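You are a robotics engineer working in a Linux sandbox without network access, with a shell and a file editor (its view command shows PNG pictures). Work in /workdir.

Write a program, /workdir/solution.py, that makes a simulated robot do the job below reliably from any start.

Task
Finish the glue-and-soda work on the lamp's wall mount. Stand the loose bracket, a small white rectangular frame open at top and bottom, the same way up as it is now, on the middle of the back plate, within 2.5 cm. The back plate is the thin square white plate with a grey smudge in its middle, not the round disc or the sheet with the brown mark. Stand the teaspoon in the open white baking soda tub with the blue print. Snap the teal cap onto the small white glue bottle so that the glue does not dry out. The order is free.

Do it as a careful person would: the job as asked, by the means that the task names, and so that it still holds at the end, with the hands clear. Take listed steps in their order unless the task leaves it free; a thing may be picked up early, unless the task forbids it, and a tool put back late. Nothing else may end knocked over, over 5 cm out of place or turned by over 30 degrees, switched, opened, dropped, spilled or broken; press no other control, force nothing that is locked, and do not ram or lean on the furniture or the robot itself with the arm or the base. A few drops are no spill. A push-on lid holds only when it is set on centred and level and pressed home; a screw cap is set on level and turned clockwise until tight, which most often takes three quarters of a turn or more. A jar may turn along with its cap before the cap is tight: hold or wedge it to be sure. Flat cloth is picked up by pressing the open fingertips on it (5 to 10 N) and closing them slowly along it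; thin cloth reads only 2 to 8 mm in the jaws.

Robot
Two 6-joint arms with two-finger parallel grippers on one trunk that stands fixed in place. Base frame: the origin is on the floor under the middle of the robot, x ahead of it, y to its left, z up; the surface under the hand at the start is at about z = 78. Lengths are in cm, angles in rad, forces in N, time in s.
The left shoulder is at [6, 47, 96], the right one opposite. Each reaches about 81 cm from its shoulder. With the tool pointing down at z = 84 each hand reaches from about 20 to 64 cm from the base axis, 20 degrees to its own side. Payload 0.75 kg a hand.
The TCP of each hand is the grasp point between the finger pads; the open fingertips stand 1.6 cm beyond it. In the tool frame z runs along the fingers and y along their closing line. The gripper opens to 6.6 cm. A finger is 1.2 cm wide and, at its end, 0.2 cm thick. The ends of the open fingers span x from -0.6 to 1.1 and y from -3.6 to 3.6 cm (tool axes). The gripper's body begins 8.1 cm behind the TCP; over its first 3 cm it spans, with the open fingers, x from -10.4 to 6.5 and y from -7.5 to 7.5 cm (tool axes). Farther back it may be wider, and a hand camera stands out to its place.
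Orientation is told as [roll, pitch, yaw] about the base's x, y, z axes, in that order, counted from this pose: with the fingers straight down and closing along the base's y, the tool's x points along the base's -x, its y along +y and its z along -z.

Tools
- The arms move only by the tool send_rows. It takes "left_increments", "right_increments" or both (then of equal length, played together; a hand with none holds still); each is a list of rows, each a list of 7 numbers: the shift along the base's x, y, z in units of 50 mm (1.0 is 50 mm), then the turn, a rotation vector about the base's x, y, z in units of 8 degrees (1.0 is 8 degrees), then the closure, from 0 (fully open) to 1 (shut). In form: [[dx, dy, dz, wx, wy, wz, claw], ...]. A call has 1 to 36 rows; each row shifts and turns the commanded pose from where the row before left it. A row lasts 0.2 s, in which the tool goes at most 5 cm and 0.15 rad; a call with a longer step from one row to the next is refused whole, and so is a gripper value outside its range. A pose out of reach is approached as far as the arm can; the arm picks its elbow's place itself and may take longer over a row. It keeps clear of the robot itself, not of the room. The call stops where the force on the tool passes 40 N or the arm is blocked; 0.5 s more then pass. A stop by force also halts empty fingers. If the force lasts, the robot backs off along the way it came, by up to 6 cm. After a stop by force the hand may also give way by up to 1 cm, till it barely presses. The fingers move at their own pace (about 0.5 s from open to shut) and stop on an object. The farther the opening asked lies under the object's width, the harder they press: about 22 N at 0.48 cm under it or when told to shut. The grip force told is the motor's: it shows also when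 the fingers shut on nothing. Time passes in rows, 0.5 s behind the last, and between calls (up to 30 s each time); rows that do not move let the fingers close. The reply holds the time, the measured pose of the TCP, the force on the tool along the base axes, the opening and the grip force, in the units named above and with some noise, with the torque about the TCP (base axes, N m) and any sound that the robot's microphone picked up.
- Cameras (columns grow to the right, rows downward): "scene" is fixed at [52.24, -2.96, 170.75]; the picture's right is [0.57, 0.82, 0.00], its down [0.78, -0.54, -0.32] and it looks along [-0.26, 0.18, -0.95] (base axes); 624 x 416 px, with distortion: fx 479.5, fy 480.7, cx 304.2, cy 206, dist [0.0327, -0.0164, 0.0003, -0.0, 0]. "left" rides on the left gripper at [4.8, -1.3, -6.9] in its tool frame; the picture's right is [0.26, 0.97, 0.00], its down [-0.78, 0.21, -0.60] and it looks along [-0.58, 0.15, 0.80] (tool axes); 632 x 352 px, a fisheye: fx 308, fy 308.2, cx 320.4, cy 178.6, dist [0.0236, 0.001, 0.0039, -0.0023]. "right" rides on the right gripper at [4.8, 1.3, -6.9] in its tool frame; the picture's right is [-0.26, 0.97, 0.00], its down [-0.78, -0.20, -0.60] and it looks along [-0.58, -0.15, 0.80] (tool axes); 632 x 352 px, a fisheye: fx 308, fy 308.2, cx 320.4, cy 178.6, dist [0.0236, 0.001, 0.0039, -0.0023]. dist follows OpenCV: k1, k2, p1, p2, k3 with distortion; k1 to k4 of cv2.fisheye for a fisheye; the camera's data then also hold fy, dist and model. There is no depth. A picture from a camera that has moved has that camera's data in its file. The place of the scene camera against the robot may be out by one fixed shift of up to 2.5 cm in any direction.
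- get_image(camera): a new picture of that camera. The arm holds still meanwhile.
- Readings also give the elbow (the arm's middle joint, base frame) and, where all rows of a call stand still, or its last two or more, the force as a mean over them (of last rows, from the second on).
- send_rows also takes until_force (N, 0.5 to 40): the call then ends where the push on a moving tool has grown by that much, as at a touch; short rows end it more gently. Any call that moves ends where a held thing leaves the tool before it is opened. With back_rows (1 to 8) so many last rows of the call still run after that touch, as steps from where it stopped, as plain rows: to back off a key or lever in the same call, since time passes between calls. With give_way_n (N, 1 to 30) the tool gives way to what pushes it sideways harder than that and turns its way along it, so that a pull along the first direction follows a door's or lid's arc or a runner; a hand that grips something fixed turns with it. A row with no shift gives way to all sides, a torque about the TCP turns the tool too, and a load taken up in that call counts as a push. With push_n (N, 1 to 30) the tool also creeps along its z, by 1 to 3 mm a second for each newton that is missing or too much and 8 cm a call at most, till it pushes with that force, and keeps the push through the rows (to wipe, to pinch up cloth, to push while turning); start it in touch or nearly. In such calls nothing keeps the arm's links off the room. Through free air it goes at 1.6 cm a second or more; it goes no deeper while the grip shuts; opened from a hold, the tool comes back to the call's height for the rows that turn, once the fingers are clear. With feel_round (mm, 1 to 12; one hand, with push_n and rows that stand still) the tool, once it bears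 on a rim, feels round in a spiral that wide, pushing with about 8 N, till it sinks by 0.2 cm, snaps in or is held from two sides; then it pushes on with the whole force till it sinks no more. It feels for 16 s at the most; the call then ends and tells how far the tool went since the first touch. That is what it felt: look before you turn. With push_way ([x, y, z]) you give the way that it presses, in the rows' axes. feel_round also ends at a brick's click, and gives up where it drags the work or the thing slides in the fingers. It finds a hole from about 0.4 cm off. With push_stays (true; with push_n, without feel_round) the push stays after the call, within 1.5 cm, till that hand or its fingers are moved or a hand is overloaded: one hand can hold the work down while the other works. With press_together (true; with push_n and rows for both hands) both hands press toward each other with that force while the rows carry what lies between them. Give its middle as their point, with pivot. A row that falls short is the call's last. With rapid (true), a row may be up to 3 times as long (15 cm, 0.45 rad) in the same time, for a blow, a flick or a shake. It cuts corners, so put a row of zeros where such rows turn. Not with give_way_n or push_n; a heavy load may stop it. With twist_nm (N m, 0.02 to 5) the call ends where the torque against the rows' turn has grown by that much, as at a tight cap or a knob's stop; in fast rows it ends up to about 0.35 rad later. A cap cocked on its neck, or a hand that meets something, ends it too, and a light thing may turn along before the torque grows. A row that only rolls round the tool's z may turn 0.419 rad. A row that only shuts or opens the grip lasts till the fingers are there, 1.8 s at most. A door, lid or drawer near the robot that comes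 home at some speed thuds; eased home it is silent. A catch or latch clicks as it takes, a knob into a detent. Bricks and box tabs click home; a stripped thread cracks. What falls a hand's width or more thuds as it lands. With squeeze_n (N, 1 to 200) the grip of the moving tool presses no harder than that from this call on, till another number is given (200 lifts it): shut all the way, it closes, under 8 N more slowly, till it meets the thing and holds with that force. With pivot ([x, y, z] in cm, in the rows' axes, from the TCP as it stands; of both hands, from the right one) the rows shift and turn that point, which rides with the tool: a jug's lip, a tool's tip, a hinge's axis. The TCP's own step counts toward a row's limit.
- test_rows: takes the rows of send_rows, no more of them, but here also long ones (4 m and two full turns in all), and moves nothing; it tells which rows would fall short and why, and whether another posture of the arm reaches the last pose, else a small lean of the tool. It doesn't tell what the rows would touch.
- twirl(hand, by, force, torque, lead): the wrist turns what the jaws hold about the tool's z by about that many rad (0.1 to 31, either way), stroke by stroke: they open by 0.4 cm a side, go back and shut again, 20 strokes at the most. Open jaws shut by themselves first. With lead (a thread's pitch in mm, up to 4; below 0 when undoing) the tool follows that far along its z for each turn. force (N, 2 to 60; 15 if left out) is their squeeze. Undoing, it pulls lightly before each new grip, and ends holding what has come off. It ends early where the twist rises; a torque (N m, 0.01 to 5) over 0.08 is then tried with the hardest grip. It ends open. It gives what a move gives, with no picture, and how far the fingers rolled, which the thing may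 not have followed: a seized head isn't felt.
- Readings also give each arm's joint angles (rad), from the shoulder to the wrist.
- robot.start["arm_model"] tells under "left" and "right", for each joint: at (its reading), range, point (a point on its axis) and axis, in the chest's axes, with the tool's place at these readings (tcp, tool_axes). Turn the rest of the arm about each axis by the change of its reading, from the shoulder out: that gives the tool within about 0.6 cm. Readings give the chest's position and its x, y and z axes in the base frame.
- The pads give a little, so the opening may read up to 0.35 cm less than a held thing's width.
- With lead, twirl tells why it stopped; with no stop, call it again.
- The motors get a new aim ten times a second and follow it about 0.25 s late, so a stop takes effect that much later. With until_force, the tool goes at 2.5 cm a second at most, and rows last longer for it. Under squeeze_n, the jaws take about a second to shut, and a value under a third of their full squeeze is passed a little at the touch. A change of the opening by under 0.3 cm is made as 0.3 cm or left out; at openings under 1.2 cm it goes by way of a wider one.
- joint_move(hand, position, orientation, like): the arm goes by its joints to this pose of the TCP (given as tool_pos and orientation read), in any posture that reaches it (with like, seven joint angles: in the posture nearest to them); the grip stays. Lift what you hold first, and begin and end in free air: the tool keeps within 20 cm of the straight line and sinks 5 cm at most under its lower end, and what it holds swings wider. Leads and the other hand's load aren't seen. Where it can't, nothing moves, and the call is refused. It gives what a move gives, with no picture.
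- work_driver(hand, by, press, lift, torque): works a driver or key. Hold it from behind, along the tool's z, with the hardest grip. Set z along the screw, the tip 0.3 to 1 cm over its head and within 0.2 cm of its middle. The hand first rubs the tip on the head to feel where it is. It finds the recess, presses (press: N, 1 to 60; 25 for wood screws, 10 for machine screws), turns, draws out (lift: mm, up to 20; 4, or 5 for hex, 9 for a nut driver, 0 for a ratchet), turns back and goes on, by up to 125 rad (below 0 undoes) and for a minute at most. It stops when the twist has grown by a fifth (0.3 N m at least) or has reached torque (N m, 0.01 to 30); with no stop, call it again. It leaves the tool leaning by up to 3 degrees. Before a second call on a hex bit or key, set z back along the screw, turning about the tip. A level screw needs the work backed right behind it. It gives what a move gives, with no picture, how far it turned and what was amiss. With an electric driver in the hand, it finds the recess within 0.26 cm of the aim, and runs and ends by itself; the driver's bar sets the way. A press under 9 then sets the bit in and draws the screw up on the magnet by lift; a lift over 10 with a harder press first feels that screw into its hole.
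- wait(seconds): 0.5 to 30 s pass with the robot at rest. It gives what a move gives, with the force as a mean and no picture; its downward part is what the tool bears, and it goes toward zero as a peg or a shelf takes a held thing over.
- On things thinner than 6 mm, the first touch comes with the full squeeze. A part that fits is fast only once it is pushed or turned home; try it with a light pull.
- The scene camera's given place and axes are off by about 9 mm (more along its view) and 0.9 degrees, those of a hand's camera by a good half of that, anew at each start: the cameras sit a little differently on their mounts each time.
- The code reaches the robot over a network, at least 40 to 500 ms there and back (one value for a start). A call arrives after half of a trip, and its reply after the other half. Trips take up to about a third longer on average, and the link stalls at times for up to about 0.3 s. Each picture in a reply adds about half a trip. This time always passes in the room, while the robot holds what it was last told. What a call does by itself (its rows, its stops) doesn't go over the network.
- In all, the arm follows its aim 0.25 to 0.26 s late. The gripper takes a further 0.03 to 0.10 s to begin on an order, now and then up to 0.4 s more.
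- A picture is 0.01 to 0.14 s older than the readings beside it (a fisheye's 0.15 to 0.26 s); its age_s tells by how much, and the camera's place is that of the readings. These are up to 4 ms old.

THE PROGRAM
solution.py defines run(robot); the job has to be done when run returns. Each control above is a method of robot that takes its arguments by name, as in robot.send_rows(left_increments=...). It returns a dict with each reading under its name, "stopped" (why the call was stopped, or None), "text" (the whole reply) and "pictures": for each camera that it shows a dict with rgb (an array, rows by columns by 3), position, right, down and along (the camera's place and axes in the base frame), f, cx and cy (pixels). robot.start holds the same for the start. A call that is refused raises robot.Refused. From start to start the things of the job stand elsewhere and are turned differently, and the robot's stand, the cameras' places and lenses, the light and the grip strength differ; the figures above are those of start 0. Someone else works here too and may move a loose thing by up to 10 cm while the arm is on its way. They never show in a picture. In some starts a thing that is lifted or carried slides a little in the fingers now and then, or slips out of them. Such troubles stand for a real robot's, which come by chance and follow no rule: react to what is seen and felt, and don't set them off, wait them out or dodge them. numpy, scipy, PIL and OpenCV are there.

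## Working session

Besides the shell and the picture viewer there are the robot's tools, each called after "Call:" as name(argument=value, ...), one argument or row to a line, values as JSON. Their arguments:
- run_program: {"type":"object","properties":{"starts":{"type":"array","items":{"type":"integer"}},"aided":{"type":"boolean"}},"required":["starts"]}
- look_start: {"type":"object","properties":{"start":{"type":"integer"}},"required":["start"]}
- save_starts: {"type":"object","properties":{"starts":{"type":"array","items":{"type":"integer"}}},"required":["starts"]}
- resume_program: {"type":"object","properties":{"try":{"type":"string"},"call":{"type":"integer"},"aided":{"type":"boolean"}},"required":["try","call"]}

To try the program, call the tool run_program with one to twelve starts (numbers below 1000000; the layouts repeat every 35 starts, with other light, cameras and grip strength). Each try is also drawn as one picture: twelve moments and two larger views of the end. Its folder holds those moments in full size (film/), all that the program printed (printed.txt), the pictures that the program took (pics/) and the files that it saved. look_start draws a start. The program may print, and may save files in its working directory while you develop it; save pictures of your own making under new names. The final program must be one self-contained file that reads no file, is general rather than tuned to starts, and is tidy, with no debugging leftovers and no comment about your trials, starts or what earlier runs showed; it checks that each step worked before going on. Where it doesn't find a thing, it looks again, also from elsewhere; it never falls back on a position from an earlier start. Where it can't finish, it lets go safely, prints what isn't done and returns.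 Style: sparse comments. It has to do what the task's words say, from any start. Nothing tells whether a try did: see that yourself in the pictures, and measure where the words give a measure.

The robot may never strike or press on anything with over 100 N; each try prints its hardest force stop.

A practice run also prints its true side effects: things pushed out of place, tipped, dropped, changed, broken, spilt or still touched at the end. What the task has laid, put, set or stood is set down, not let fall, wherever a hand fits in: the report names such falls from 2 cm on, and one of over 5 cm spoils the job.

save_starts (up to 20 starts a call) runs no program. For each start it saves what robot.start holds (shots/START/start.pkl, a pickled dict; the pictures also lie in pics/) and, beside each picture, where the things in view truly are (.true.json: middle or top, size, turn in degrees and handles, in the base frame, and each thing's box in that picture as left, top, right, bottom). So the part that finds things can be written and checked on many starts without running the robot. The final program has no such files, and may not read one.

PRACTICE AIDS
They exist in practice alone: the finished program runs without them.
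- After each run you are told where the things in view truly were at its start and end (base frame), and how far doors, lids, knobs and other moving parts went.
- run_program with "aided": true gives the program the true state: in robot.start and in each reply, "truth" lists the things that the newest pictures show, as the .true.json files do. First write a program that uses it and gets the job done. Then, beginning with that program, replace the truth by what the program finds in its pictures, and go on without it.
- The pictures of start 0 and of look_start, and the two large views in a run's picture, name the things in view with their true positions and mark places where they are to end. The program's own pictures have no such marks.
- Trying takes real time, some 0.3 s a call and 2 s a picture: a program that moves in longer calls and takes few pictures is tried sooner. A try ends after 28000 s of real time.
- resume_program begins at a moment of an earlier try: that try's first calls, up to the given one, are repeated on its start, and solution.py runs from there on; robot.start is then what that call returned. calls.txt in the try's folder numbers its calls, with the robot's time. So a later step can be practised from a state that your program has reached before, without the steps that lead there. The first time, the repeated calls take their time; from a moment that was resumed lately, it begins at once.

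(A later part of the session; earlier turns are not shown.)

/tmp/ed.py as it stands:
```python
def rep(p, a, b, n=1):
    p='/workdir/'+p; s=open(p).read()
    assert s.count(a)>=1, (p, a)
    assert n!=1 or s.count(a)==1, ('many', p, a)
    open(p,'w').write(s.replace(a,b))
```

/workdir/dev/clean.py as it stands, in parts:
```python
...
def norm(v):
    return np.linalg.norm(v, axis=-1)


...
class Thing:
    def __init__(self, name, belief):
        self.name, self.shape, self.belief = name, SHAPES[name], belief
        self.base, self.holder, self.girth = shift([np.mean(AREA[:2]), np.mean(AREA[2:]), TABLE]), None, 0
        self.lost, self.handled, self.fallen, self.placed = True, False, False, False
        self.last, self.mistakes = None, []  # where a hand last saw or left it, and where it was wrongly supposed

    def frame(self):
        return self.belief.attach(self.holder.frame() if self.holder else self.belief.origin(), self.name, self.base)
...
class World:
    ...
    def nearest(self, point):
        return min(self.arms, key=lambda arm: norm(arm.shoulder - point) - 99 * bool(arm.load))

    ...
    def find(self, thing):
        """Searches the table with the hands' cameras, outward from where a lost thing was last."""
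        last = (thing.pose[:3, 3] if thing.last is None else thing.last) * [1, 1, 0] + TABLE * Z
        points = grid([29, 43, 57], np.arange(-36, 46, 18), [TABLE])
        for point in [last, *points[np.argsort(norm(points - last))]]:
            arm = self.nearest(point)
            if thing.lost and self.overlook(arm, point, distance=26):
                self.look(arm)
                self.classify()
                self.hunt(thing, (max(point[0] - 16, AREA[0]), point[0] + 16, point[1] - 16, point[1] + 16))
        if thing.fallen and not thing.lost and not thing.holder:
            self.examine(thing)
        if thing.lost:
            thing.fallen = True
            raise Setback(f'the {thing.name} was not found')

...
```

```bash
cd /workdir && cat /tmp/ed.py; python3 - <<'EOF'
import sys
sys.path.insert(0,'/tmp')
from ed import rep
rep('src/e_world.py', """        self.last, self.mistakes = None, []  # where a hand last saw or left it, and where it was wrongly supposed
""", """        self.last, self.mistakes = None, []  # where a hand last saw or left it, and where it was wrongly supposed
        self.searches = 0
""")
rep('src/e_world.py', """        \"\"\"Searches the table with the hands' cameras, outward from where a lost thing was last.\"\"\"
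""", """        \"\"\"Searches with the hands' cameras, outward from where a lost thing was, each time from another side.\"\"\"
""")
rep('src/e_world.py', """        for point in [last, *points[np.argsort(norm(points - last))]]:
            arm = self.nearest(point)
""", """        side = (0, -25, 25)[thing.searches % 3] * Y
        thing.searches += thing.lost
        for point in [last, *points[np.argsort(norm(points - last))]]:
            arm = self.nearest(point + side)
""")
EOF
sh mk.sh; cp dev/clean.py solution.py; diff solution.py dev/final_a.py; awk 'length>120' solution.py | wc -l
```

```text
def rep(p, a, b, n=1):
    p='/workdir/'+p; s=open(p).read()
    assert s.count(a)>=1, (p, a)
    assert n!=1 or s.count(a)==1, ('many', p, a)
    open(p,'w').write(s.replace(a,b))
234,235d233
<     'cap': Lathe('teal', np.outer([1.2, 1.8, 2.4], Z), 0.12,
<                  [(0, 0), (0.58, 0), (0.5, 2.54), (0.34, 2.8), (0, 2.8)], may_lie=True),
238a237,238
>     'cap': Lathe('teal', np.outer([1.2, 1.8, 2.4], Z), 0.12,
>                  [(0, 0), (0.58, 0), (0.5, 2.54), (0.34, 2.8), (0, 2.8)], may_lie=True),
434c434
<                     fit.merit = (fit.score + alike) * (0.25 + 0.25 * fit.seen) - 0.08 * ramp(fit.score, 0.3, 0.15)
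---
>                     fit.merit = (fit.score + alike) * (0.25 + 0.25 * fit.seen)
655d654
<         self.searches = 0
858c857
<         """Searches with the hands' cameras, outward from where a lost thing was, each time from another side."""
---
>         """Searches the table with the hands' cameras, outward from where a lost thing was last."""
861,862d859
<         side = (0, -25, 25)[thing.searches % 3] * Y
<         thing.searches += thing.lost
864c861
<             arm = self.nearest(point + side)
---
>             arm = self.nearest(point)
0
```

```bash
cd /workdir && cat src/c_view.py | sed -n 130,207p; cat src/d_arm.py
```

```text
            best = scores.argmax()
            fits.append(self.snap(shape, pose, spread, errors[best], free))
            scores[norm(pixels - pixels[best]).mean(1) < 2 * blur] = -9
        fit = max(filter(None, fits), key=lambda fit: fit.score - 0.004 * fit.surprise, default=None)
        if fit and fit.seen > 0.22:
            doubt = 0.004 * fit.surprise + 0.04 * blur + 0.15 * blur * max(0, 0.7 - fit.seen)
            fit.merit = (fit.score - doubt) * (fit.surprise < 30)
            return fit
        return None

    def classify(self, table, free):
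        """Tells the colours of things from that of the bare table, which varies smoothly with the light."""
        pixels = self.project(apply(table, grid(np.arange(24, 76), np.arange(-50, 51), [0])))
        pixels = pixels[sample(free, pixels) > 0.5]
        scaled = (self.pixels - pixels.mean(0)) / pixels.std(0)
        terms = np.polynomial.polynomial.polyvander2d(scaled[..., 0], scaled[..., 1], [3, 3])
        tones = self.tones - np.median(sample(self.tones, pixels), 0)
        column, row = pixels.astype(int).T
        basis, values, factors = terms[row, column], tones[row, column], np.zeros((16, 3))
        for scale in (0.3, 0.25, 0.2, 0.15, 0.15, 0.1, 0.1):
            weighted = basis.T / (1 + (norm(values - basis @ factors) / scale) ** 2) ** 2
            factors = np.linalg.solve(weighted @ basis + np.eye(16), weighted @ values)
        light, warm, red = cv2.split((tones - terms @ factors).astype(np.float32))
        bare = ramp(warm, -0.35, -0.15) * ramp(light, 0.25, 0.12) * ramp(light, -1, -0.7) * ramp(red, -0.5, -0.25)
        self.colours = {'bare': bare,
                        'grey': 1 - bare * ramp(light, -0.3, -0.1),
                        'white': (1 - bare) * ramp(light, -0.35, 0),
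                        'teal': ramp(red - warm / 2, -0.1, -0.4) * (warm < 0)}

    def likeness(self, shape, poses, edge):
        """Whether the core has the thing's colour and bare table lies round it, from 0 to 1."""
        if not self.colours:
            return 0.7
        pixels, normal = self.trace(poses, edge)
        around = pixels + normal * 1.2 * self.focal[0] / norm(poses[..., :3, 3])[..., None, None]
        core = sample(self.colours[shape.colour], self.project(apply(poses, shape.core)))
        return (core.mean(-1) + sample(self.colours['bare'], around).mean(-1) ** 2) / 2

    def hunt(self, shape, table, rest, area, free):
        """Fits of a thing resting anywhere in an area (x from, to, y from, to) of the table, the best first."""
        step = 0.4 if norm(np.ptp(shape.hull[:, :2], axis=0)) < 5 else 0.7
        tile = grid(*[np.arange(step / 2, 8, step) - 4] * 2, [0])
        rests = turn(2, np.arange(0, 1 if shape.round and rest[2, 2] > 0.9 else 360, 10) * DEG) @ rest
        found = []
        for middle in grid(np.arange(area[0] + 4, area[1] + 4, 8), np.arange(area[2] + 4, area[3] + 4, 8), [0]):
            blur = int(np.clip(0.5 + 0.4 * self.focal[0] / norm(apply(table, middle[None])[0]), 2, 5))
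            for rest in rests:
                poses = table @ shift(middle + tile) @ rest
                core = self.project(apply(poses, shape.core))
                poses = poses[(sample(self.colours.get(shape.colour, free), core) * sample(free, core)).mean(1) > 0.15]
                edge = shape.outline(inv(table @ shift(middle) @ rest)[:3, 3]) if len(poses) else []
                if len(edge):
                    edge = edge[::1 + len(edge) // 36]
                    scores = self.match(shape, poses, edge, free, blur)[0] + self.likeness(shape, poses, edge)
                    found.append((scores.max(), poses[scores.argmax()]))
        fits, tried = [], []
        for _, pose in sorted(found, key=lambda item: -item[0]):
            if len(tried) < 20 and sum(norm(pose[:3, 3] - other[:3, 3]) < 3 for other in tried) < 4:
                tried.append(pose)
                axes = np.kron(np.eye(2), (inv(pose) @ table)[:3, :3])
                spread = axes @ np.diag([1, 1, 0.8, 0.02, 0.02, 0.15]) ** 2 @ axes.T
                fit = self.snap(shape, pose, spread, np.zeros(6), free)
                if fit:
                    alike = self.likeness(shape, fit.pose, shape.outline(inv(fit.pose)[:3, 3]))
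                    fit.merit = (fit.score + alike) * (0.25 + 0.25 * fit.seen) - 0.08 * ramp(fit.score, 0.3, 0.15)
                    fits.append(fit)
        return sorted(fits, key=lambda fit: -fit.merit)


class Fit:
    def __init__(self, pose, score, seen, information, pull, surprise):
        self.pose, self.score, self.seen = pose, score, seen
        self.information, self.pull, self.surprise = information, pull, surprise
        self.merit = score


SCATTER = np.vstack([np.zeros(6), 1.4 * np.random.default_rng(0).standard_normal((3200, 6))])


# The robot

class Setback(Exception):
    """A step did not go as planned; the job starts again from a fresh look."""


class Belief:
    """Kalman filter over named errors of six numbers each."""

    def __init__(self, names):
        self.block = {name: slice(6 * i, 6 * i + 6) for i, name in enumerate(names)}
        self.mean, self.cov = np.zeros(6 * len(names)), np.zeros((6 * len(names),) * 2)

    def __getitem__(self, name):
        return self.mean[self.block[name]]

    def widen(self, name, sigma, frame=np.eye(4)):
        block, scaled = self.block[name], adjoint(frame) * sigma
        self.cov[block, block] += scaled @ scaled.T

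    def reset(self, name, sigma, frame=np.eye(4), keep=0.0):
        block = self.block[name]
        self.mean[block] *= keep
        self.cov[block] *= keep
        self.cov[:, block] *= keep
        self.widen(name, np.sqrt(1 - keep ** 2) * np.array(sigma), frame)

    def tie(self, name, slopes):
        """Lets an error share in others."""
        mix = np.eye(len(self.mean))
        mix[self.block[name]] += slopes
        self.cov = mix @ self.cov @ mix.T

    def attach(self, frame, name, offset=np.eye(4)):
        """A frame is a pose and its slopes against all errors. Returns one fixed to it up to the named error."""
        pose, slopes = frame[0] @ offset @ motion(self[name]), frame[1].copy()
        slopes[:, self.block[name]] += adjoint(pose)
        return pose, slopes

    def origin(self):
        return np.eye(4), np.zeros((6, len(self.mean)))

    def update(self, slopes, spread, fit):
        gain = self.cov @ slopes.T @ inv(np.eye(6) + fit.information @ spread)
        self.mean += gain @ fit.pull
        self.cov -= gain @ fit.information @ slopes @ self.cov
        self.cov = (self.cov + self.cov.T) / 2


class Arm:
    LOW = np.array([-2.6, -1.55, 0.55, -2.85, 0.22, -2.85])
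    HIGH = np.array([2.6, 1.36, 2.8, 2.85, 2.08, 2.85])
    SLACK = np.array([0.003, 0.017, 0.005, 0.004, 0.004, 0.003])  # how far friction lets each joint trail
    BODY = np.vstack([np.c_[grid(np.linspace(-8.9, 5, 7), np.linspace(-6, 6, 6), [-9.6]), np.full(42, 1.5)],
                      np.c_[grid(np.linspace(-7.4, 3.5, 4), [-4.5, 0, 4.5], [-13]), np.full(12, 3.0)],
                      [(0, 0, -17, 4.5), (4.8, 0, -8.2, 2.5)]])

    def __init__(self, robot, side, belief):
        self.robot, self.side, self.belief = robot, side, belief
        model = robot.start['arm_model'][side]
        points = np.vstack([np.array(model['point'])[1:6:2], model['tcp']])
        self.shoulder, self.lengths = points[0] + robot.start['chest position'], norm(np.diff(points, axis=0))
        self.claw, self.slack, self.sounds = 0.0, np.zeros(6), ''
        self.joints, self.load, self.practised = None, None, False
        belief.reset((side, 'joints'), np.array([0.8, 0.8, 0.8, 2.3, 1.6, 2.8]) * DEG)
        belief.reset((side, 'mount'), [0.6, 0.6, 0.6, 0.008, 0.008, 0.008])
        self.read(robot.start)
        self.lens = View(robot.start['pictures'][side])
        self.mount = inv(self.links(self.joints)[2]) @ self.lens.pose

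    def links(self, joints):
        """Poses of the elbow, the wrist and the tool."""
        q, reach = np.moveaxis(joints, -1, 0), shift(np.outer(self.lengths, Z))
        elbow = shift(self.shoulder) @ turn(2, q[0]) @ turn(1, q[1]) @ reach[0]
        wrist = elbow @ turn(1, q[2]) @ reach[1]
        return elbow, wrist, wrist @ turn(2, q[3]) @ turn(1, q[4]) @ turn(2, q[5]) @ reach[2]

    def angles(self, tool):
        upper, fore, hand = self.lengths
        wrist = tool[..., :3, 3] - hand * tool[..., :3, 2] - self.shoulder
        span = norm(wrist)
        bend = np.arccos(np.clip((span ** 2 - upper ** 2 - fore ** 2) / (2 * upper * fore), -1, 1))
        waist = np.arctan2(wrist[..., 1], wrist[..., 0])
        lean = np.arccos(wrist[..., 2] / span) - np.arctan2(fore * np.sin(bend), upper + fore * np.cos(bend))
        rest = turn(1, -lean - bend) @ turn(2, -waist) @ tool
        return np.stack([waist, lean, bend, np.arctan2(rest[..., 1, 2], rest[..., 0, 2]),
                         np.arccos(np.clip(rest[..., 2, 2], -1, 1)),
                         np.arctan2(rest[..., 2, 1], -rest[..., 2, 0])], -1)

    def frame(self):
        """Where the tool truly is, as far as is known."""
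        joints = self.joints + self.belief[self.side, 'joints']
        pose, slopes = self.links(joints)[2], self.belief.origin()[1]
        nudged = self.links(joints + 1e-5 * np.eye(6))[2]
        slopes[:, self.belief.block[self.side, 'joints']] = twist_of(nudged @ inv(pose)).T / 1e-5
        return self.belief.attach((pose, slopes), (self.side, 'drift'))

    @property
    def pose(self):
        return self.frame()[0]

    def solve(self, goal):
        """The true joint angles that bring the tool to a goal."""
        return self.angles(goal @ inv(motion(self.belief[self.side, 'drift'])))

    def strain(self, goals):
        joints = self.solve(goals)
        margin = np.minimum(joints - self.LOW, self.HIGH - joints)
        cost = 6 * (np.maximum(0.35 - margin, 0) ** 2).sum(-1) + 0.03 * (joints[..., [3, 5]] ** 2).sum(-1)
        cost += 2 * ramp(joints[..., 2], 1, 0.55) ** 2  # in a stretched arm, friction reads as a large force
        return np.where(margin.min(-1) > 0, cost, np.inf)

    def balls(self, joints, width):
        """Centres and radii of balls that fill the forearm and the gripper."""
        _, wrist, tool = self.links(joints)
        fingers = np.vstack(Fingers(width).solids)
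        forearm = apply(wrist, np.outer(np.arange(0, -25, -5), Z))
        centres = np.concatenate([forearm, apply(tool, self.BODY[:, :3]), apply(tool, fingers)], -2)
        return centres, np.r_[np.full(5, 5.0), self.BODY[:, 3], np.zeros(len(fingers))]

    def solids(self):
        """Convex parts that cover the arm, the fingers first."""
        elbow, wrist, _ = self.links(self.joints)
        hand = Fingers(self.width).solids + [grid([-10.5, 6.5], [-7.5, 7.5], [-8, -18])]
        corners = np.array([self.shoulder, elbow[:3, 3], wrist[:3, 3]])[:, None] + grid(*[[-4.5, 4.5]] * 3)
        return [apply(self.pose, part) for part in hand] + [np.vstack(corners[:2]), np.vstack(corners[1:])]

    def sees(self, tools, points, width):
        """The share of some points that the hand's camera would see from each pose."""
        free = self.lens.without([apply(inv(self.mount), part) for part in Fingers(width).solids])
        return sample(free, self.lens.project(apply(inv(tools @ self.mount), points))).mean(-1)

    def locate(self, tool):
        joints = self.angles(tool)
        keep = 0 if self.joints is None else np.exp(-np.abs(joints - self.joints).sum())
        self.belief.reset((self.side, 'drift'), [0.15, 0.15, 0.15, 0.005, 0.005, 0.005], keep=keep)
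        self.joints = joints

    def read(self, reply):
        self.reply, self.width = reply, reply[self.side + '_width']
        self.force = np.array(reply[self.side + '_ft_force'])
        self.sounds += str(reply.get('heard') or '')
        tool = shift(reply[self.side + '_tool_pos'])
        tool[:3, :3] = Rotation.from_euler('xyz', reply[self.side + '_orientation']).as_matrix()
        self.locate(tool @ DOWN)

    def play(self, steps, rests=1, **options):
        """Plays steps of the tool; tells whether they ran to their end."""
        steps = np.vstack([np.reshape(steps, (-1, 6)), np.zeros((rests, 6))])
        rows = np.c_[steps[:, :3] / 5, steps[:, 3:] / (8 * DEG), np.full(len(steps), self.claw)]
        for part in np.array_split(rows, 1 + (len(rows) - 1) // 36):
            self.read(self.robot.send_rows(**{self.side + '_increments': part.tolist()}, **options))
            if self.load and (self.width < self.load.girth or 'left the tool' in str(self.reply['stopped'])):
                thing = self.load
                thing.put(thing.pose, np.zeros(6))
                thing.fallen = True
                thing.miss('slipped out of the fingers')
            if self.reply['stopped']:
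                return False
        return True

    def follow(self, route, pace=4.0):
        """Moves along a dense route of true joint angles, gently at its ends, and takes up the joints' slack."""
        def steps(joints):
            tools = self.links(joints - self.belief[self.side, 'joints'])[2]
            return difference(tools[1:], tools[:-1])

        aims = [route[0] + self.slack]
        for before, after in zip(route, route[1:]):
            self.slack = np.clip(self.slack + 5 * (after - before), -self.SLACK, self.SLACK)
            aims.append(after + self.slack)
        fine = steps(np.array(aims))
        effort = np.r_[0, np.cumsum(np.maximum(norm(fine[:, :3]) / pace, norm(fine[:, 3:]) / 0.14) + 1e-9)]
        time = np.linspace(0, 1, 1 + int(np.ceil(1.3 * effort[-1])))
        marks = effort[-1] * (time - 0.25 * np.sin(2 * np.pi * time) / (2 * np.pi))
        if not self.play(steps(np.stack([np.interp(marks, effort, aim) for aim in np.transpose(aims)], 1))):
            raise Setback(f"the {self.side} arm was stopped: {self.reply['stopped']}")

    def route(self, goal, lift=0.0):
        """From here to a goal by the joints, with the shoulder raised in between."""
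        start, end = self.solve(self.pose), np.clip(self.solve(goal), self.LOW - 0.1, self.HIGH + 0.1)
        up = lift * np.eye(6)[1]
        return np.vstack([np.linspace(start, start - up, 5)[:-1], np.linspace(start - up, end - up, 25),
                          np.linspace(end - up, end, 5)[1:]])

    def move(self, goal, pace=4.0):
        self.follow(self.route(goal), pace)

    def grip(self, width, squeeze=200):
        self.claw = float(np.clip(1 - width / 6.6, 0, 1))
        self.play([], rests=7, squeeze_n=squeeze)
```

Call:
run_program(
  starts=[417,418,419,420,422,423,427,430,432,435,437,440],
)

```text
start 417: the program ran to its end; ended at 360 s after 196 calls; force stops 0; side effects: none; picture: runs/034_start417/film.png
truly, at the start (base frame, cm): bracket box middle [31.7, 6.8, 80.0], turned -90.0 degrees; back plate middle [48.2, 27.9, 78.1], turned 109.0 degrees; teaspoon middle [48.8, -12.9, 78.7], turned 128.0 degrees; soda tub middle [53.1, 1.3, 81.5], turned -67.0 degrees; instant glue bottle middle [42.9, -3.6, 82.3], turned -16.0 degrees; glue cap middle [38.0, 5.0, 79.4], turned -90.0 degrees
truly, at the end (base frame, cm): bracket box middle [48.2, 28.1, 80.2], turned 168.0 degrees; back plate middle [48.2, 27.9, 78.1], turned 109.0 degrees; teaspoon middle [53.5, 4.0, 83.7], turned -98.0 degrees; soda tub middle [53.1, 1.3, 81.5], turned -67.0 degrees; instant glue bottle middle [42.9, -3.6, 82.3], turned -16.0 degrees; marked pipe middle [62.0, 48.0, 84.8], turned -90.0 degrees; pipe cradle middle [62.0, 48.0, 79.8], turned -90.0 degrees; top disc middle [60.0, 65.0, 78.1], turned -90.0 degrees
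stand the teaspoon in the soda tub: the spoon slipped out of the fingers
done: stand the bracket on the back plate
done: snap the cap onto the glue bottle
done: stand the teaspoon in the soda tub

start 418: the program ran to its end; ended at 290 s after 174 calls; force stops 0; side effects: none; picture: runs/034_start418/film.png
truly, at the start (base frame, cm): bracket box middle [38.5, -0.9, 80.0], turned -90.0 degrees; back plate middle [44.7, 10.3, 78.1], turned 87.0 degrees; teaspoon middle [38.6, -35.2, 78.7], turned -94.0 degrees; soda tub middle [54.0, -11.1, 81.5], turned -93.0 degrees; instant glue bottle middle [40.0, -18.2, 82.3], turned 176.0 degrees; glue cap middle [33.0, 0.0, 79.4], turned -90.0 degrees; pipe lamp body middle [60.8, 16.0, 83.6], turned -114.0 degrees; small powder cup middle [62.3, 2.8, 79.6], turned -90.0 degrees
truly, at the end (base frame, cm): bracket box middle [44.9, 10.0, 80.2], turned -48.0 degrees; back plate middle [44.7, 10.3, 78.1], turned 87.0 degrees; teaspoon middle [54.6, -8.3, 83.8], turned -97.0 degrees; soda tub middle [54.0, -11.0, 81.5], turned -93.0 degrees; instant glue bottle middle [40.0, -18.2, 82.3], turned 176.0 degrees; marked pipe middle [57.0, 43.0, 84.8], turned -90.0 degrees; top disc middle [55.0, 60.0, 78.1], turned -90.0 degrees; pipe cradle middle [57.0, 43.0, 79.8], turned -90.0 degrees; glue cap middle [40.0, -18.2, 86.0], turned -93.0 degrees; paper sheet middle [60.5, -50.0, 78.0], its own corners [[49.7, -35.3, 78.0], [50.3, -65.0, 78.0], [71.3, -64.7, 78.0], [70.7, -35.0, 78.0]], 100% lying open; pencil middle [58.7, -68.5, 78.4], turned 4.0 degrees; drawing compass middle [58.2, -73.5, 78.6], turned 0.0 degrees; flattened pipe sheet middle [56.5, 75.5, 79.9], turned -93.0 degrees;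 scrap board middle [56.5, 75.5, 78.9], turned -88.0 degrees
stand the bracket on the back plate: the bracket is not where it was expected
done: stand the bracket on the back plate
done: snap the cap onto the glue bottle
done: stand the teaspoon in the soda tub

start 419: the program ran to its end; ended at 362 s after 206 calls; force stops 0; side effects: none; picture: runs/034_start419/film.png
truly, at the start (base frame, cm): bracket box middle [33.5, 25.8, 80.0], turned -90.0 degrees; back plate middle [42.2, 15.1, 78.1], turned -163.0 degrees; teaspoon middle [43.8, -7.5, 78.7], turned -78.0 degrees; soda tub middle [63.8, 3.1, 81.5], turned 97.0 degrees; instant glue bottle middle [37.0, -0.7, 82.3], turned -158.0 degrees; glue cap middle [33.0, 10.0, 79.4], turned -90.0 degrees; small powder cup middle [62.3, 12.8, 79.6], turned -90.0 degrees
truly, at the end (base frame, cm): bracket box middle [42.1, 15.1, 80.2], turned -148.0 degrees; back plate middle [42.2, 15.1, 78.1], turned -163.0 degrees; teaspoon middle [64.1, 5.8, 83.7], turned -97.0 degrees; soda tub middle [63.8, 3.1, 81.5], turned 97.0 degrees; instant glue bottle middle [36.9, -0.7, 82.3], turned -158.0 degrees; marked pipe middle [57.0, 53.0, 84.8], turned -90.0 degrees; pipe cradle middle [57.0, 53.0, 79.8], turned -90.0 degrees; drawing compass middle [58.2, -63.5, 78.6], turned 0.0 degrees; pencil middle [58.7, -58.5, 78.4], turned 4.0 degrees; top disc middle [55.0, 70.0, 78.1], turned -90.0 degrees; compass leg middle [59.6, -65.9, 78.6], turned to 12.0 degrees (shut 0.0, open 75.0); paper sheet middle [60.5, -40.0, 78.0], its own corners [[49.7, -25.3, 78.0], [50.3, -55.0, 78.0], [71.3, -54.7, 78.0], [70.7, -25.0, 78.0]], 100% lying open
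truly, parts that move: compass leg turns from 0 (shut) to 75 (open) degrees: 12 at the start, 12 to 12 on the way, 12 at the end; test lamp switch turns from -12 (shut) to 12 (open) degrees: -12 at the start, -12 to -12 on the way, -12 at the end; kitchen scale tare button slides from 0 (shut) to 2 (open) mm: -0 at the start, -0 to -0 on the way, -0 at the end
stand the bracket on the back plate: the bracket is not where it was expected
stand the teaspoon in the soda tub: the spoon has to be taken anew
done: stand the bracket on the back plate
done: snap the cap onto the glue bottle
done: stand the teaspoon in the soda tub

start 420: the program ran to its end; ended at 263 s after 164 calls; force stops 0; side effects: none; picture: runs/034_start420/film.png
truly, at the start (base frame, cm): bracket box middle [33.5, 30.5, 80.0], turned -90.0 degrees; back plate middle [45.2, 28.6, 78.1], turned -15.0 degrees; teaspoon middle [34.2, -18.7, 78.7], turned 5.0 degrees; soda tub middle [48.6, 7.1, 81.5], turned 48.0 degrees; instant glue bottle middle [34.8, 4.8, 82.3], turned -156.0 degrees; glue cap middle [33.0, 10.0, 79.4], turned -90.0 degrees; small powder cup middle [62.3, 12.8, 79.6], turned -90.0 degrees; pipe lamp body middle [60.8, 26.0, 83.6], turned -114.0 degrees
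truly, at the end (base frame, cm): bracket box middle [45.2, 28.6, 80.2], turned 180.0 degrees; back plate middle [45.2, 28.6, 78.1], turned -15.0 degrees; teaspoon middle [49.2, 9.9, 83.8], turned -99.0 degrees; soda tub middle [48.6, 7.2, 81.5], turned 48.0 degrees; instant glue bottle middle [34.8, 4.8, 82.3], turned -156.0 degrees; marked pipe middle [57.0, 53.0, 84.8], turned -90.0 degrees; pipe cradle middle [57.0, 53.0, 79.8], turned -90.0 degrees; drawing compass middle [58.2, -63.5, 78.6], turned 0.0 degrees; pencil middle [58.7, -58.5, 78.4], turned 4.0 degrees; compass leg middle [59.6, -65.9, 78.6], turned to 12.0 degrees (shut 0.0, open 75.0); paper sheet middle [60.5, -40.0, 78.0], its own corners [[49.7, -25.3, 78.0], [50.3, -55.0, 78.0], [71.3, -54.7, 78.0], [70.7, -25.0, 78.0]], 100% lying open
truly, parts that move: compass leg turns from 0 (shut) to 75 (open) degrees: 12 at the start, 12 to 12 on the way, 12 at the end; test lamp switch turns from -12 (shut) to 12 (open) degrees: -12 at the start, -12 to -12 on the way, -12 at the end
done: stand the bracket on the back plate
done: snap the cap onto the glue bottle
done: stand the teaspoon in the soda tub

start 422: the program ran to its end; ended at 296 s after 165 calls; force stops 0; side effects: none; picture: runs/034_start422/film.png
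truly, at the start (base frame, cm): bracket box middle [38.3, 34.7, 80.0], turned -90.0 degrees; back plate middle [44.0, 18.9, 78.1], turned -16.0 degrees; teaspoon middle [45.7, -19.6, 78.7], turned -88.0 degrees; soda tub middle [49.1, -2.6, 81.5], turned 94.0 degrees; instant glue bottle middle [35.5, 0.2, 82.3], turned 141.0 degrees; glue cap middle [33.0, 10.0, 79.4], turned -90.0 degrees; small powder cup middle [62.3, 12.8, 79.6], turned -90.0 degrees; pipe lamp body middle [60.8, 26.0, 83.6], turned -114.0 degrees
truly, at the end (base frame, cm): bracket box middle [44.0, 19.0, 80.2], turned -92.0 degrees; back plate middle [44.0, 18.9, 78.1], turned -17.0 degrees; teaspoon middle [49.7, -0.6, 83.4], turned -113.0 degrees; soda tub middle [49.1, -2.6, 81.5], turned 94.0 degrees; instant glue bottle middle [35.6, 0.2, 82.3], turned 141.0 degrees; marked pipe middle [57.0, 53.0, 84.8], turned -90.0 degrees; pipe cradle middle [57.0, 53.0, 79.8], turned -90.0 degrees; drawing compass middle [58.2, -63.5, 78.6], turned 0.0 degrees; pencil middle [58.7, -58.5, 78.4], turned 4.0 degrees; top disc middle [55.0, 70.0, 78.1], turned -90.0 degrees; compass leg middle [59.6, -65.9, 78.6], turned to 12.0 degrees (shut 0.0, open 75.0); paper sheet middle [60.5, -40.0, 78.0], its own corners [[49.7, -25.3, 78.0], [50.3, -55.0, 78.0], [71.3, -54.7, 78.0], [70.7, -25.0, 78.0]], 100% lying open
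truly, parts that move: compass leg turns from 0 (shut) to 75 (open) degrees: 12 at the start, 12 to 12 on the way, 12 at the end; kitchen scale tare button slides from 0 (shut) to 2 (open) mm: -0 at the start, -0 to -0 on the way, -0 at the end
done: stand the bracket on the back plate
done: snap the cap onto the glue bottle
done: stand the teaspoon in the soda tub

start 423: the program ran to its end; ended at 284 s after 179 calls; force stops 0; side effects: none; picture: runs/034_start423/film.png
truly, at the start (base frame, cm): bracket box middle [33.3, 10.7, 80.0], turned -90.0 degrees; back plate middle [45.7, 26.9, 78.1], turned -162.0 degrees; teaspoon middle [29.3, -26.6, 78.7], turned -118.0 degrees; soda tub middle [53.5, -6.7, 81.5], turned 91.0 degrees; instant glue bottle middle [28.7, -3.5, 82.3], turned -11.0 degrees; glue cap middle [33.0, 5.0, 79.4], turned -90.0 degrees
truly, at the end (base frame, cm): bracket box middle [45.6, 26.9, 80.2], turned -117.0 degrees; back plate middle [45.7, 26.9, 78.1], turned -162.0 degrees; teaspoon middle [54.9, -4.0, 83.9], turned -118.0 degrees; soda tub middle [53.5, -6.7, 81.5], turned 91.0 degrees; instant glue bottle middle [28.7, -3.5, 82.3], turned -11.0 degrees; marked pipe middle [57.0, 48.0, 84.8], turned -90.0 degrees; top disc middle [55.0, 65.0, 78.1], turned -90.0 degrees; pencil middle [58.7, -63.5, 78.4], turned 4.0 degrees; drawing compass middle [58.2, -68.5, 78.6], turned 0.0 degrees; paper sheet middle [60.5, -45.0, 78.0], its own corners [[49.7, -30.3, 78.0], [50.3, -60.0, 78.0], [71.3, -59.7, 78.0], [70.7, -30.0, 78.0]], 100% lying open; compass leg middle [59.6, -70.9, 78.6], turned to 12.0 degrees (shut 0.0, open 75.0)
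truly, parts that move: compass leg turns from 0 (shut) to 75 (open) degrees: 12 at the start, 12 to 12 on the way, 12 at the end; test lamp switch turns from -12 (shut) to 12 (open) degrees: -12 at the start, -12 to -12 on the way, -12 at the end
stand the bracket on the back plate: the bracket is not where it was expected
done: stand the bracket on the back plate
done: snap the cap onto the glue bottle
done: stand the teaspoon in the soda tub

start 427: the program ran to its end; ended at 365 s after 180 calls; force stops 0; side effects: none; picture: runs/034_start427/film.png
truly, at the start (base frame, cm): bracket box middle [45.2, 15.6, 80.0], turned -90.0 degrees; back plate middle [50.2, 25.2, 78.1], turned 25.0 degrees; teaspoon middle [37.5, -25.4, 78.7], turned -74.0 degrees; soda tub middle [52.7, -0.9, 81.5], turned 169.0 degrees; instant glue bottle middle [44.0, -11.2, 82.3], turned -163.0 degrees; glue cap middle [38.0, 10.0, 79.4], turned -90.0 degrees; pipe lamp body middle [65.8, 26.0, 83.6], turned -114.0 degrees; small powder cup middle [67.3, 12.8, 79.6], turned -90.0 degrees
truly, at the end (base frame, cm): bracket box middle [50.0, 25.0, 80.2], turned -80.0 degrees; back plate middle [50.2, 25.2, 78.1], turned 25.0 degrees; teaspoon middle [55.7, -1.1, 83.9], turned -168.0 degrees; soda tub middle [52.7, -0.9, 81.5], turned 169.0 degrees; instant glue bottle middle [44.2, -11.1, 82.3], turned -163.0 degrees; marked pipe middle [62.0, 53.0, 84.8], turned -90.0 degrees; pipe cradle middle [62.0, 53.0, 79.8], turned -90.0 degrees; drawing compass middle [63.2, -63.5, 78.6], turned 0.0 degrees; pencil middle [63.7, -58.5, 78.4], turned 4.0 degrees
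stand the bracket on the back plate: the bracket is not where it was expected
done: stand the bracket on the back plate
done: snap the cap onto the glue bottle
done: stand the teaspoon in the soda tub

start 430: the program ran to its end; ended at 463 s after 205 calls; force stops 0; side effects: none; picture: runs/034_start430/film.png
truly, at the start (base frame, cm): bracket box middle [42.5, 11.7, 80.0], turned -90.0 degrees; back plate middle [45.6, 21.6, 78.1], turned 36.0 degrees; teaspoon middle [52.0, -16.7, 78.7], turned 163.0 degrees; soda tub middle [49.3, 1.9, 81.5], turned -175.0 degrees; instant glue bottle middle [29.2, 0.6, 82.3], turned -143.0 degrees; glue cap middle [33.0, 10.0, 79.4], turned -90.0 degrees; pipe lamp body middle [60.8, 26.0, 83.6], turned -114.0 degrees; small powder cup middle [62.3, 12.8, 79.6], turned -90.0 degrees; marked pipe middle [57.0, 53.0, 84.8], turned -90.0 degrees
truly, at the end (base frame, cm): bracket box middle [45.7, 21.7, 80.2], turned -113.0 degrees; back plate middle [45.6, 21.6, 78.1], turned 36.0 degrees; teaspoon middle [51.4, 3.8, 83.8], turned -140.0 degrees; soda tub middle [49.4, 1.9, 81.5], turned -175.0 degrees; instant glue bottle middle [29.3, 0.7, 82.3], turned -143.0 degrees; marked pipe middle [57.0, 53.0, 84.8], turned -90.0 degrees; pipe cradle middle [57.0, 53.0, 79.8], turned -90.0 degrees; drawing compass middle [58.1, -63.5, 78.6], turned 0.0 degrees; pencil middle [58.6, -58.5, 78.4], turned 4.0 degrees; top disc middle [55.0, 70.0, 78.1], turned -90.0 degrees; compass leg middle [59.6, -65.9, 78.6], turned to 12.0 degrees (shut 0.0, open 75.0); paper sheet middle [60.5, -40.0, 78.0], its own corners [[49.7, -25.3, 78.0], [50.2, -55.0, 78.0], [71.2, -54.7, 78.0], [70.7, -25.0, 78.0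]], 100% lying open
truly, parts that move: compass leg turns from 0 (shut) to 75 (open) degrees: 12 at the start, 12 to 12 on the way, 12 at the end; kitchen scale tare button slides from 0 (shut) to 2 (open) mm: -0 at the start, -0 to -0 on the way, -0 at the end
stand the bracket on the back plate: the bracket is not where it was expected
stand the teaspoon in the soda tub: the spoon has to be taken anew
done: stand the bracket on the back plate
done: snap the cap onto the glue bottle
done: stand the teaspoon in the soda tub

start 432: the program ran to its end; ended at 269 s after 166 calls; force stops 0; side effects: none; picture: runs/034_start432/film.png
truly, at the start (base frame, cm): bracket box middle [39.1, 11.1, 80.0], turned -90.0 degrees; back plate middle [39.1, 22.6, 78.1], turned 58.0 degrees; teaspoon middle [32.8, -18.1, 78.7], turned -30.0 degrees; soda tub middle [56.2, -5.7, 81.5], turned 67.0 degrees; instant glue bottle middle [42.6, 0.6, 82.3], turned -139.0 degrees; glue cap middle [33.0, 5.0, 79.4], turned -90.0 degrees; pipe lamp body middle [60.8, 21.0, 83.6], turned -114.0 degrees; small powder cup middle [62.3, 7.8, 79.6], turned -90.0 degrees; marked pipe middle [57.0, 48.0, 84.8], turned -90.0 degrees
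truly, at the end (base frame, cm): bracket box middle [39.1, 22.5, 80.2], turned -152.0 degrees; back plate middle [39.1, 22.6, 78.1], turned 58.0 degrees; teaspoon middle [57.3, -3.7, 83.5], turned -118.0 degrees; soda tub middle [56.2, -5.7, 81.5], turned 67.0 degrees; instant glue bottle middle [42.6, 0.7, 82.3], turned -139.0 degrees; pencil middle [58.7, -63.5, 78.4], turned 4.0 degrees; drawing compass middle [58.2, -68.5, 78.6], turned 0.0 degrees; paper sheet middle [60.5, -45.0, 78.0], its own corners [[49.7, -30.3, 78.0], [50.3, -60.0, 78.0], [71.3, -59.7, 78.0], [70.7, -30.0, 78.0]], 100% lying open
truly, parts that move: compass leg turns from 0 (shut) to 75 (open) degrees: 12 at the start, 12 to 12 on the way, 12 at the end; kitchen scale tare button slides from 0 (shut) to 2 (open) mm: -0 at the start, -0 to -0 on the way, -0 at the end
done: stand the bracket on the back plate
done: snap the cap onto the glue bottle
done: stand the teaspoon in the soda tub

start 435: the program ran to its end; ended at 324 s after 164 calls; force stops 0; side effects: none; picture: runs/034_start435/film.png
truly, at the start (base frame, cm): bracket box middle [39.2, 3.8, 80.0], turned -90.0 degrees; back plate middle [37.9, 17.7, 78.1], turned 27.0 degrees; teaspoon middle [39.2, -26.8, 78.7], turned -1.0 degrees; soda tub middle [60.9, -6.5, 81.5], turned -115.0 degrees; instant glue bottle middle [27.2, -13.9, 82.3], turned -72.0 degrees; glue cap middle [33.0, 5.0, 79.4], turned -90.0 degrees; pipe lamp body middle [60.8, 21.0, 83.6], turned -114.0 degrees; paper sheet middle [60.5, -45.0, 78.0], its own corners [[49.7, -30.3, 78.0], [50.3, -60.0, 78.0], [71.3, -59.7, 78.0], [70.7, -30.0, 78.0]], 100% lying open; small powder cup middle [62.3, 7.8, 79.6], turned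 -90.0 degrees
truly, at the end (base frame, cm): bracket box middle [37.8, 17.7, 80.2], turned -123.0 degrees; back plate middle [37.9, 17.7, 78.1], turned 27.0 degrees; teaspoon middle [62.2, -4.0, 83.7], turned -121.0 degrees; soda tub middle [60.9, -6.4, 81.5], turned -114.0 degrees; instant glue bottle middle [27.2, -13.8, 82.3], turned -73.0 degrees; marked pipe middle [57.0, 48.0, 84.8], turned -90.0 degrees; pipe cradle middle [57.0, 48.0, 79.8], turned -90.0 degrees; top disc middle [55.0, 65.0, 78.1], turned -90.0 degrees; pencil middle [58.7, -63.5, 78.4], turned 4.0 degrees; drawing compass middle [58.2, -68.5, 78.6], turned 0.0 degrees; paper sheet middle [60.5, -45.0, 78.0], its own corners [[49.7, -30.3, 78.0], [50.3, -60.0, 78.0], [71.3, -59.7, 78.0], [70.7, -30.0, 78.0]], 100% lying open; glue cap middle [27.2, -13.8, 86.0], turned -91.0 degrees; compass leg middle [59.6, -70.9, 78.6], turned to 12.0 degrees (shut 0.0, open 75.0)
truly, parts that move: compass leg turns from 0 (shut) to 75 (open) degrees: 12 at the start, 12 to 12 on the way, 12 at the end; kitchen scale tare button slides from 0 (shut) to 2 (open) mm: -0 at the start, -0 to -0 on the way, -0 at the end
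done: stand the bracket on the back plate
done: snap the cap onto the glue bottle
done: stand the teaspoon in the soda tub

start 437: the program ran to its end; ended at 405 s after 199 calls; force stops 0; side effects: none; picture: runs/034_start437/film.png
truly, at the start (base frame, cm): bracket box middle [47.6, 12.1, 80.0], turned -90.0 degrees; back plate middle [40.5, 25.8, 78.1], turned 174.0 degrees; teaspoon middle [39.9, -20.2, 78.7], turned -65.0 degrees; soda tub middle [46.4, 1.3, 81.5], turned -31.0 degrees; instant glue bottle middle [25.6, -15.6, 82.3], turned 167.0 degrees; glue cap middle [33.0, 0.0, 79.4], turned -90.0 degrees; small powder cup middle [62.3, 2.8, 79.6], turned -90.0 degrees; pipe lamp body middle [60.8, 16.0, 83.6], turned -114.0 degrees
truly, at the end (base frame, cm): bracket box middle [40.5, 25.7, 80.2], turned -126.0 degrees; back plate middle [40.5, 25.8, 78.1], turned 174.0 degrees; teaspoon middle [46.9, 4.3, 83.9], turned -98.0 degrees; soda tub middle [46.4, 1.4, 81.5], turned -30.0 degrees; instant glue bottle middle [25.7, -15.4, 82.3], turned 166.0 degrees; marked pipe middle [57.0, 43.0, 84.8], turned -90.0 degrees; top disc middle [55.0, 60.0, 78.1], turned -90.0 degrees; pipe cradle middle [57.0, 43.0, 79.8], turned -90.0 degrees; paper sheet middle [60.5, -50.0, 78.0], its own corners [[49.7, -35.3, 78.0], [50.3, -65.0, 78.0], [71.3, -64.7, 78.0], [70.7, -35.0, 78.0]], 100% lying open; glue cap middle [25.7, -15.4, 86.0], turned -110.0 degrees; pencil middle [58.7, -68.5, 78.4], turned 4.0 degrees; drawing compass middle [58.2, -73.5, 78.6], turned 0.0 degrees
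truly, parts that move: test lamp switch turns from -12 (shut) to 12 (open) degrees: -12 at the start, -12 to -12 on the way, -12 at the end
stand the bracket on the back plate: the bracket slipped out of the fingers
done: stand the bracket on the back plate
done: snap the cap onto the glue bottle
done: stand the teaspoon in the soda tub

start 440: the program ran to its end; ended at 286 s after 163 calls; force stops 0; side effects: none; picture: runs/034_start440/film.png
truly, at the start (base frame, cm): bracket box middle [43.8, 18.7, 80.0], turned -90.0 degrees; back plate middle [38.4, 28.8, 78.1], turned -149.0 degrees; teaspoon middle [39.8, -16.6, 78.7], turned 1.0 degrees; soda tub middle [57.4, -9.0, 81.5], turned 142.0 degrees; instant glue bottle middle [26.1, 0.9, 82.3], turned -50.0 degrees; glue cap middle [33.0, 5.0, 79.4], turned -90.0 degrees; pipe lamp body middle [60.8, 21.0, 83.6], turned -114.0 degrees; marked pipe middle [57.0, 48.0, 84.8], turned -90.0 degrees; small powder cup middle [62.3, 7.8, 79.6], turned -90.0 degrees; pipe cradle middle [57.0, 48.0, 79.8], turned -90.0 degrees
truly, at the end (base frame, cm): bracket box middle [38.3, 28.8, 80.2], turned -89.0 degrees; back plate middle [38.4, 28.8, 78.1], turned -149.0 degrees; teaspoon middle [59.0, -6.5, 83.9], turned -121.0 degrees; soda tub middle [57.5, -8.9, 81.5], turned 142.0 degrees; instant glue bottle middle [26.1, 0.9, 82.3], turned -51.0 degrees; pencil middle [58.7, -63.5, 78.4], turned 4.0 degrees; drawing compass middle [58.2, -68.5, 78.6], turned 0.0 degrees; paper sheet middle [60.5, -45.0, 78.0], its own corners [[49.7, -30.3, 78.0], [50.3, -60.0, 78.0], [71.3, -59.7, 78.0], [70.7, -30.0, 78.0]], 100% lying open; compass leg middle [59.6, -70.9, 78.6], turned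 to 12.0 degrees (shut 0.0, open 75.0)
truly, parts that move: compass leg turns from 0 (shut) to 75 (open) degrees: 12 at the start, 12 to 12 on the way, 12 at the end; kitchen scale tare button slides from 0 (shut) to 2 (open) mm: -0 at the start, -0 to -0 on the way, -0 at the end
done: stand the bracket on the back plate
done: snap the cap onto the glue bottle
done: stand the teaspoon in the soda tub
```

```bash
cd /workdir && cmp solution.py dev/clean.py && cp solution.py dev/final_b.py && rm -rf src_bak_034 && cp -r src src_bak_034 && cat dev/ends.py && python3 dev/ends.py 034; for d in runs/034_start*; do echo -n "$d snaps: "; grep -c -i snap $d/calls.txt; done; ls runs/034_start417
```

```text
import sys,glob,json,cv2,numpy as np
sys.path.insert(0,'/workdir/dev')
from clean import *
# the last hand picture of each run, cropped round the teal cap
tiles=[]
for d in sorted(glob.glob(f'/workdir/runs/{sys.argv[1]}*')):
    f=[p for p in sorted(glob.glob(d+'/pics/*.png')) if 'scene' not in p][-1]
    im=cv2.imread(f); t=np.log(cv2.GaussianBlur(im.astype(np.float32),(0,0),1)+20); teal=t[...,1]-t[...,2]
    teal[:40]=teal[-40:]=0; teal[:,:170]=teal[:,-170:]=0
    y,x=np.unravel_index(cv2.GaussianBlur(teal,(0,0),3).argmax(),teal.shape)
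    c=cv2.resize(cv2.getRectSubPix(im,(130,130),(float(x),float(y)-10)),(210,210),interpolation=2)
    cv2.putText(c,d.split('start')[-1],(4,16),0,.55,(0,255,255),2); tiles.append(c)
tiles+=[tiles[0]*0]*(-len(tiles)%6)
cv2.imwrite('/tmp/ends.png',np.vstack([np.hstack(tiles[i:i+6]) for i in range(0,len(tiles),6)]))
runs/034_start417 snaps: 0
runs/034_start418 snaps: 0
runs/034_start419 snaps: 0
runs/034_start420 snaps: 0
runs/034_start422 snaps: 0
runs/034_start423 snaps: 0
runs/034_start427 snaps: 0
runs/034_start430 snaps: 0
runs/034_start432 snaps: 0
runs/034_start435 snaps: 0
runs/034_start437 snaps: 0
runs/034_start440 snaps: 0
calls.txt
film
film.png
pics
printed.txt
solution.py
```

View /tmp/ends.png

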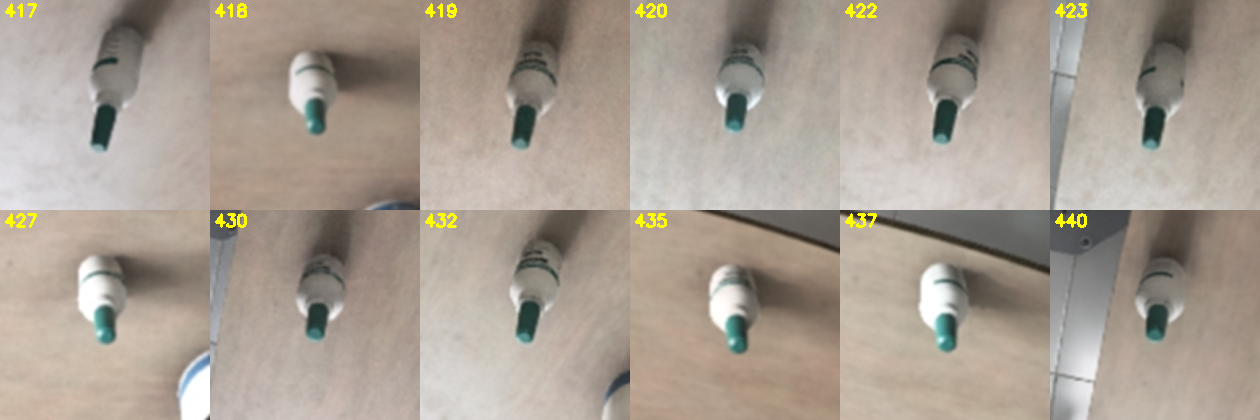

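View /workdir/runs/034_start437/film.png

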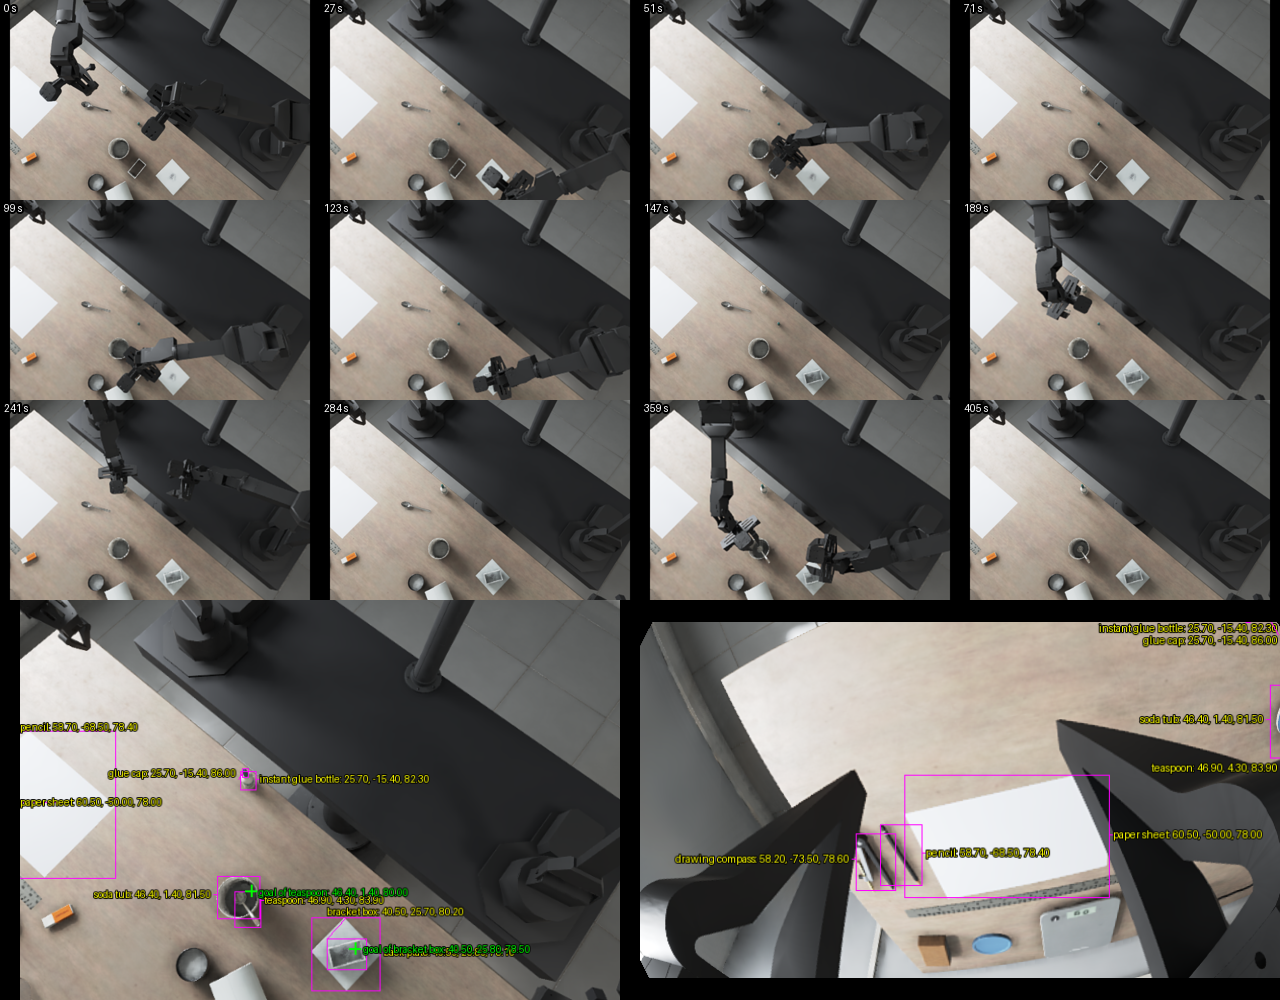

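```bash
cd /workdir && cat runs/034_start417/printed.txt; sed -n 1,8p runs/034_start417/calls.txt; ls runs/034_start437/pics | grep png | head -60 | tr '\n' ' '
```

```text
stand the teaspoon in the soda tub: the spoon slipped out of the fingers
done: stand the bracket on the back plate
done: snap the cap onto the glue bottle
done: stand the teaspoon in the soda tub
1 3.9 s send_rows
2 7.7 s send_rows
3 7.9 s get_image
4 20.2 s send_rows
5 20.5 s get_image
6 23.2 s send_rows
7 23.4 s get_image
8 27.1 s send_rows
000_left.png 000_right.png 000_scene.png 004_scene.png 007_left.png 009_left.png 012_left.png 015_left.png 017_left.png 020_left.png 024_left.png 026_left.png 029_left.png 031_left.png 042_scene.png 046_left.png 049_left.png 051_left.png 055_left.png 058_left.png 060_left.png 062_left.png 069_left.png 073_left.png 075_left.png 078_left.png 080_left.png 088_left.png 090_left.png 093_scene.png 095_left.png 098_left.png 100_left.png 102_left.png 105_left.png 107_right.png 109_right.png 113_right.png 116_right.png 118_right.png 120_right.png 124_right.png 126_right.png 128_right.png 130_right.png 136_right.png 141_right.png 142_left.png 144_right.png 145_left.png 147_right.png 148_left.png 151_right.png 152_left.png 154_right.png 155_left.png 170_right.png 172_right.png 175_scene.png 177_right.png 
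```

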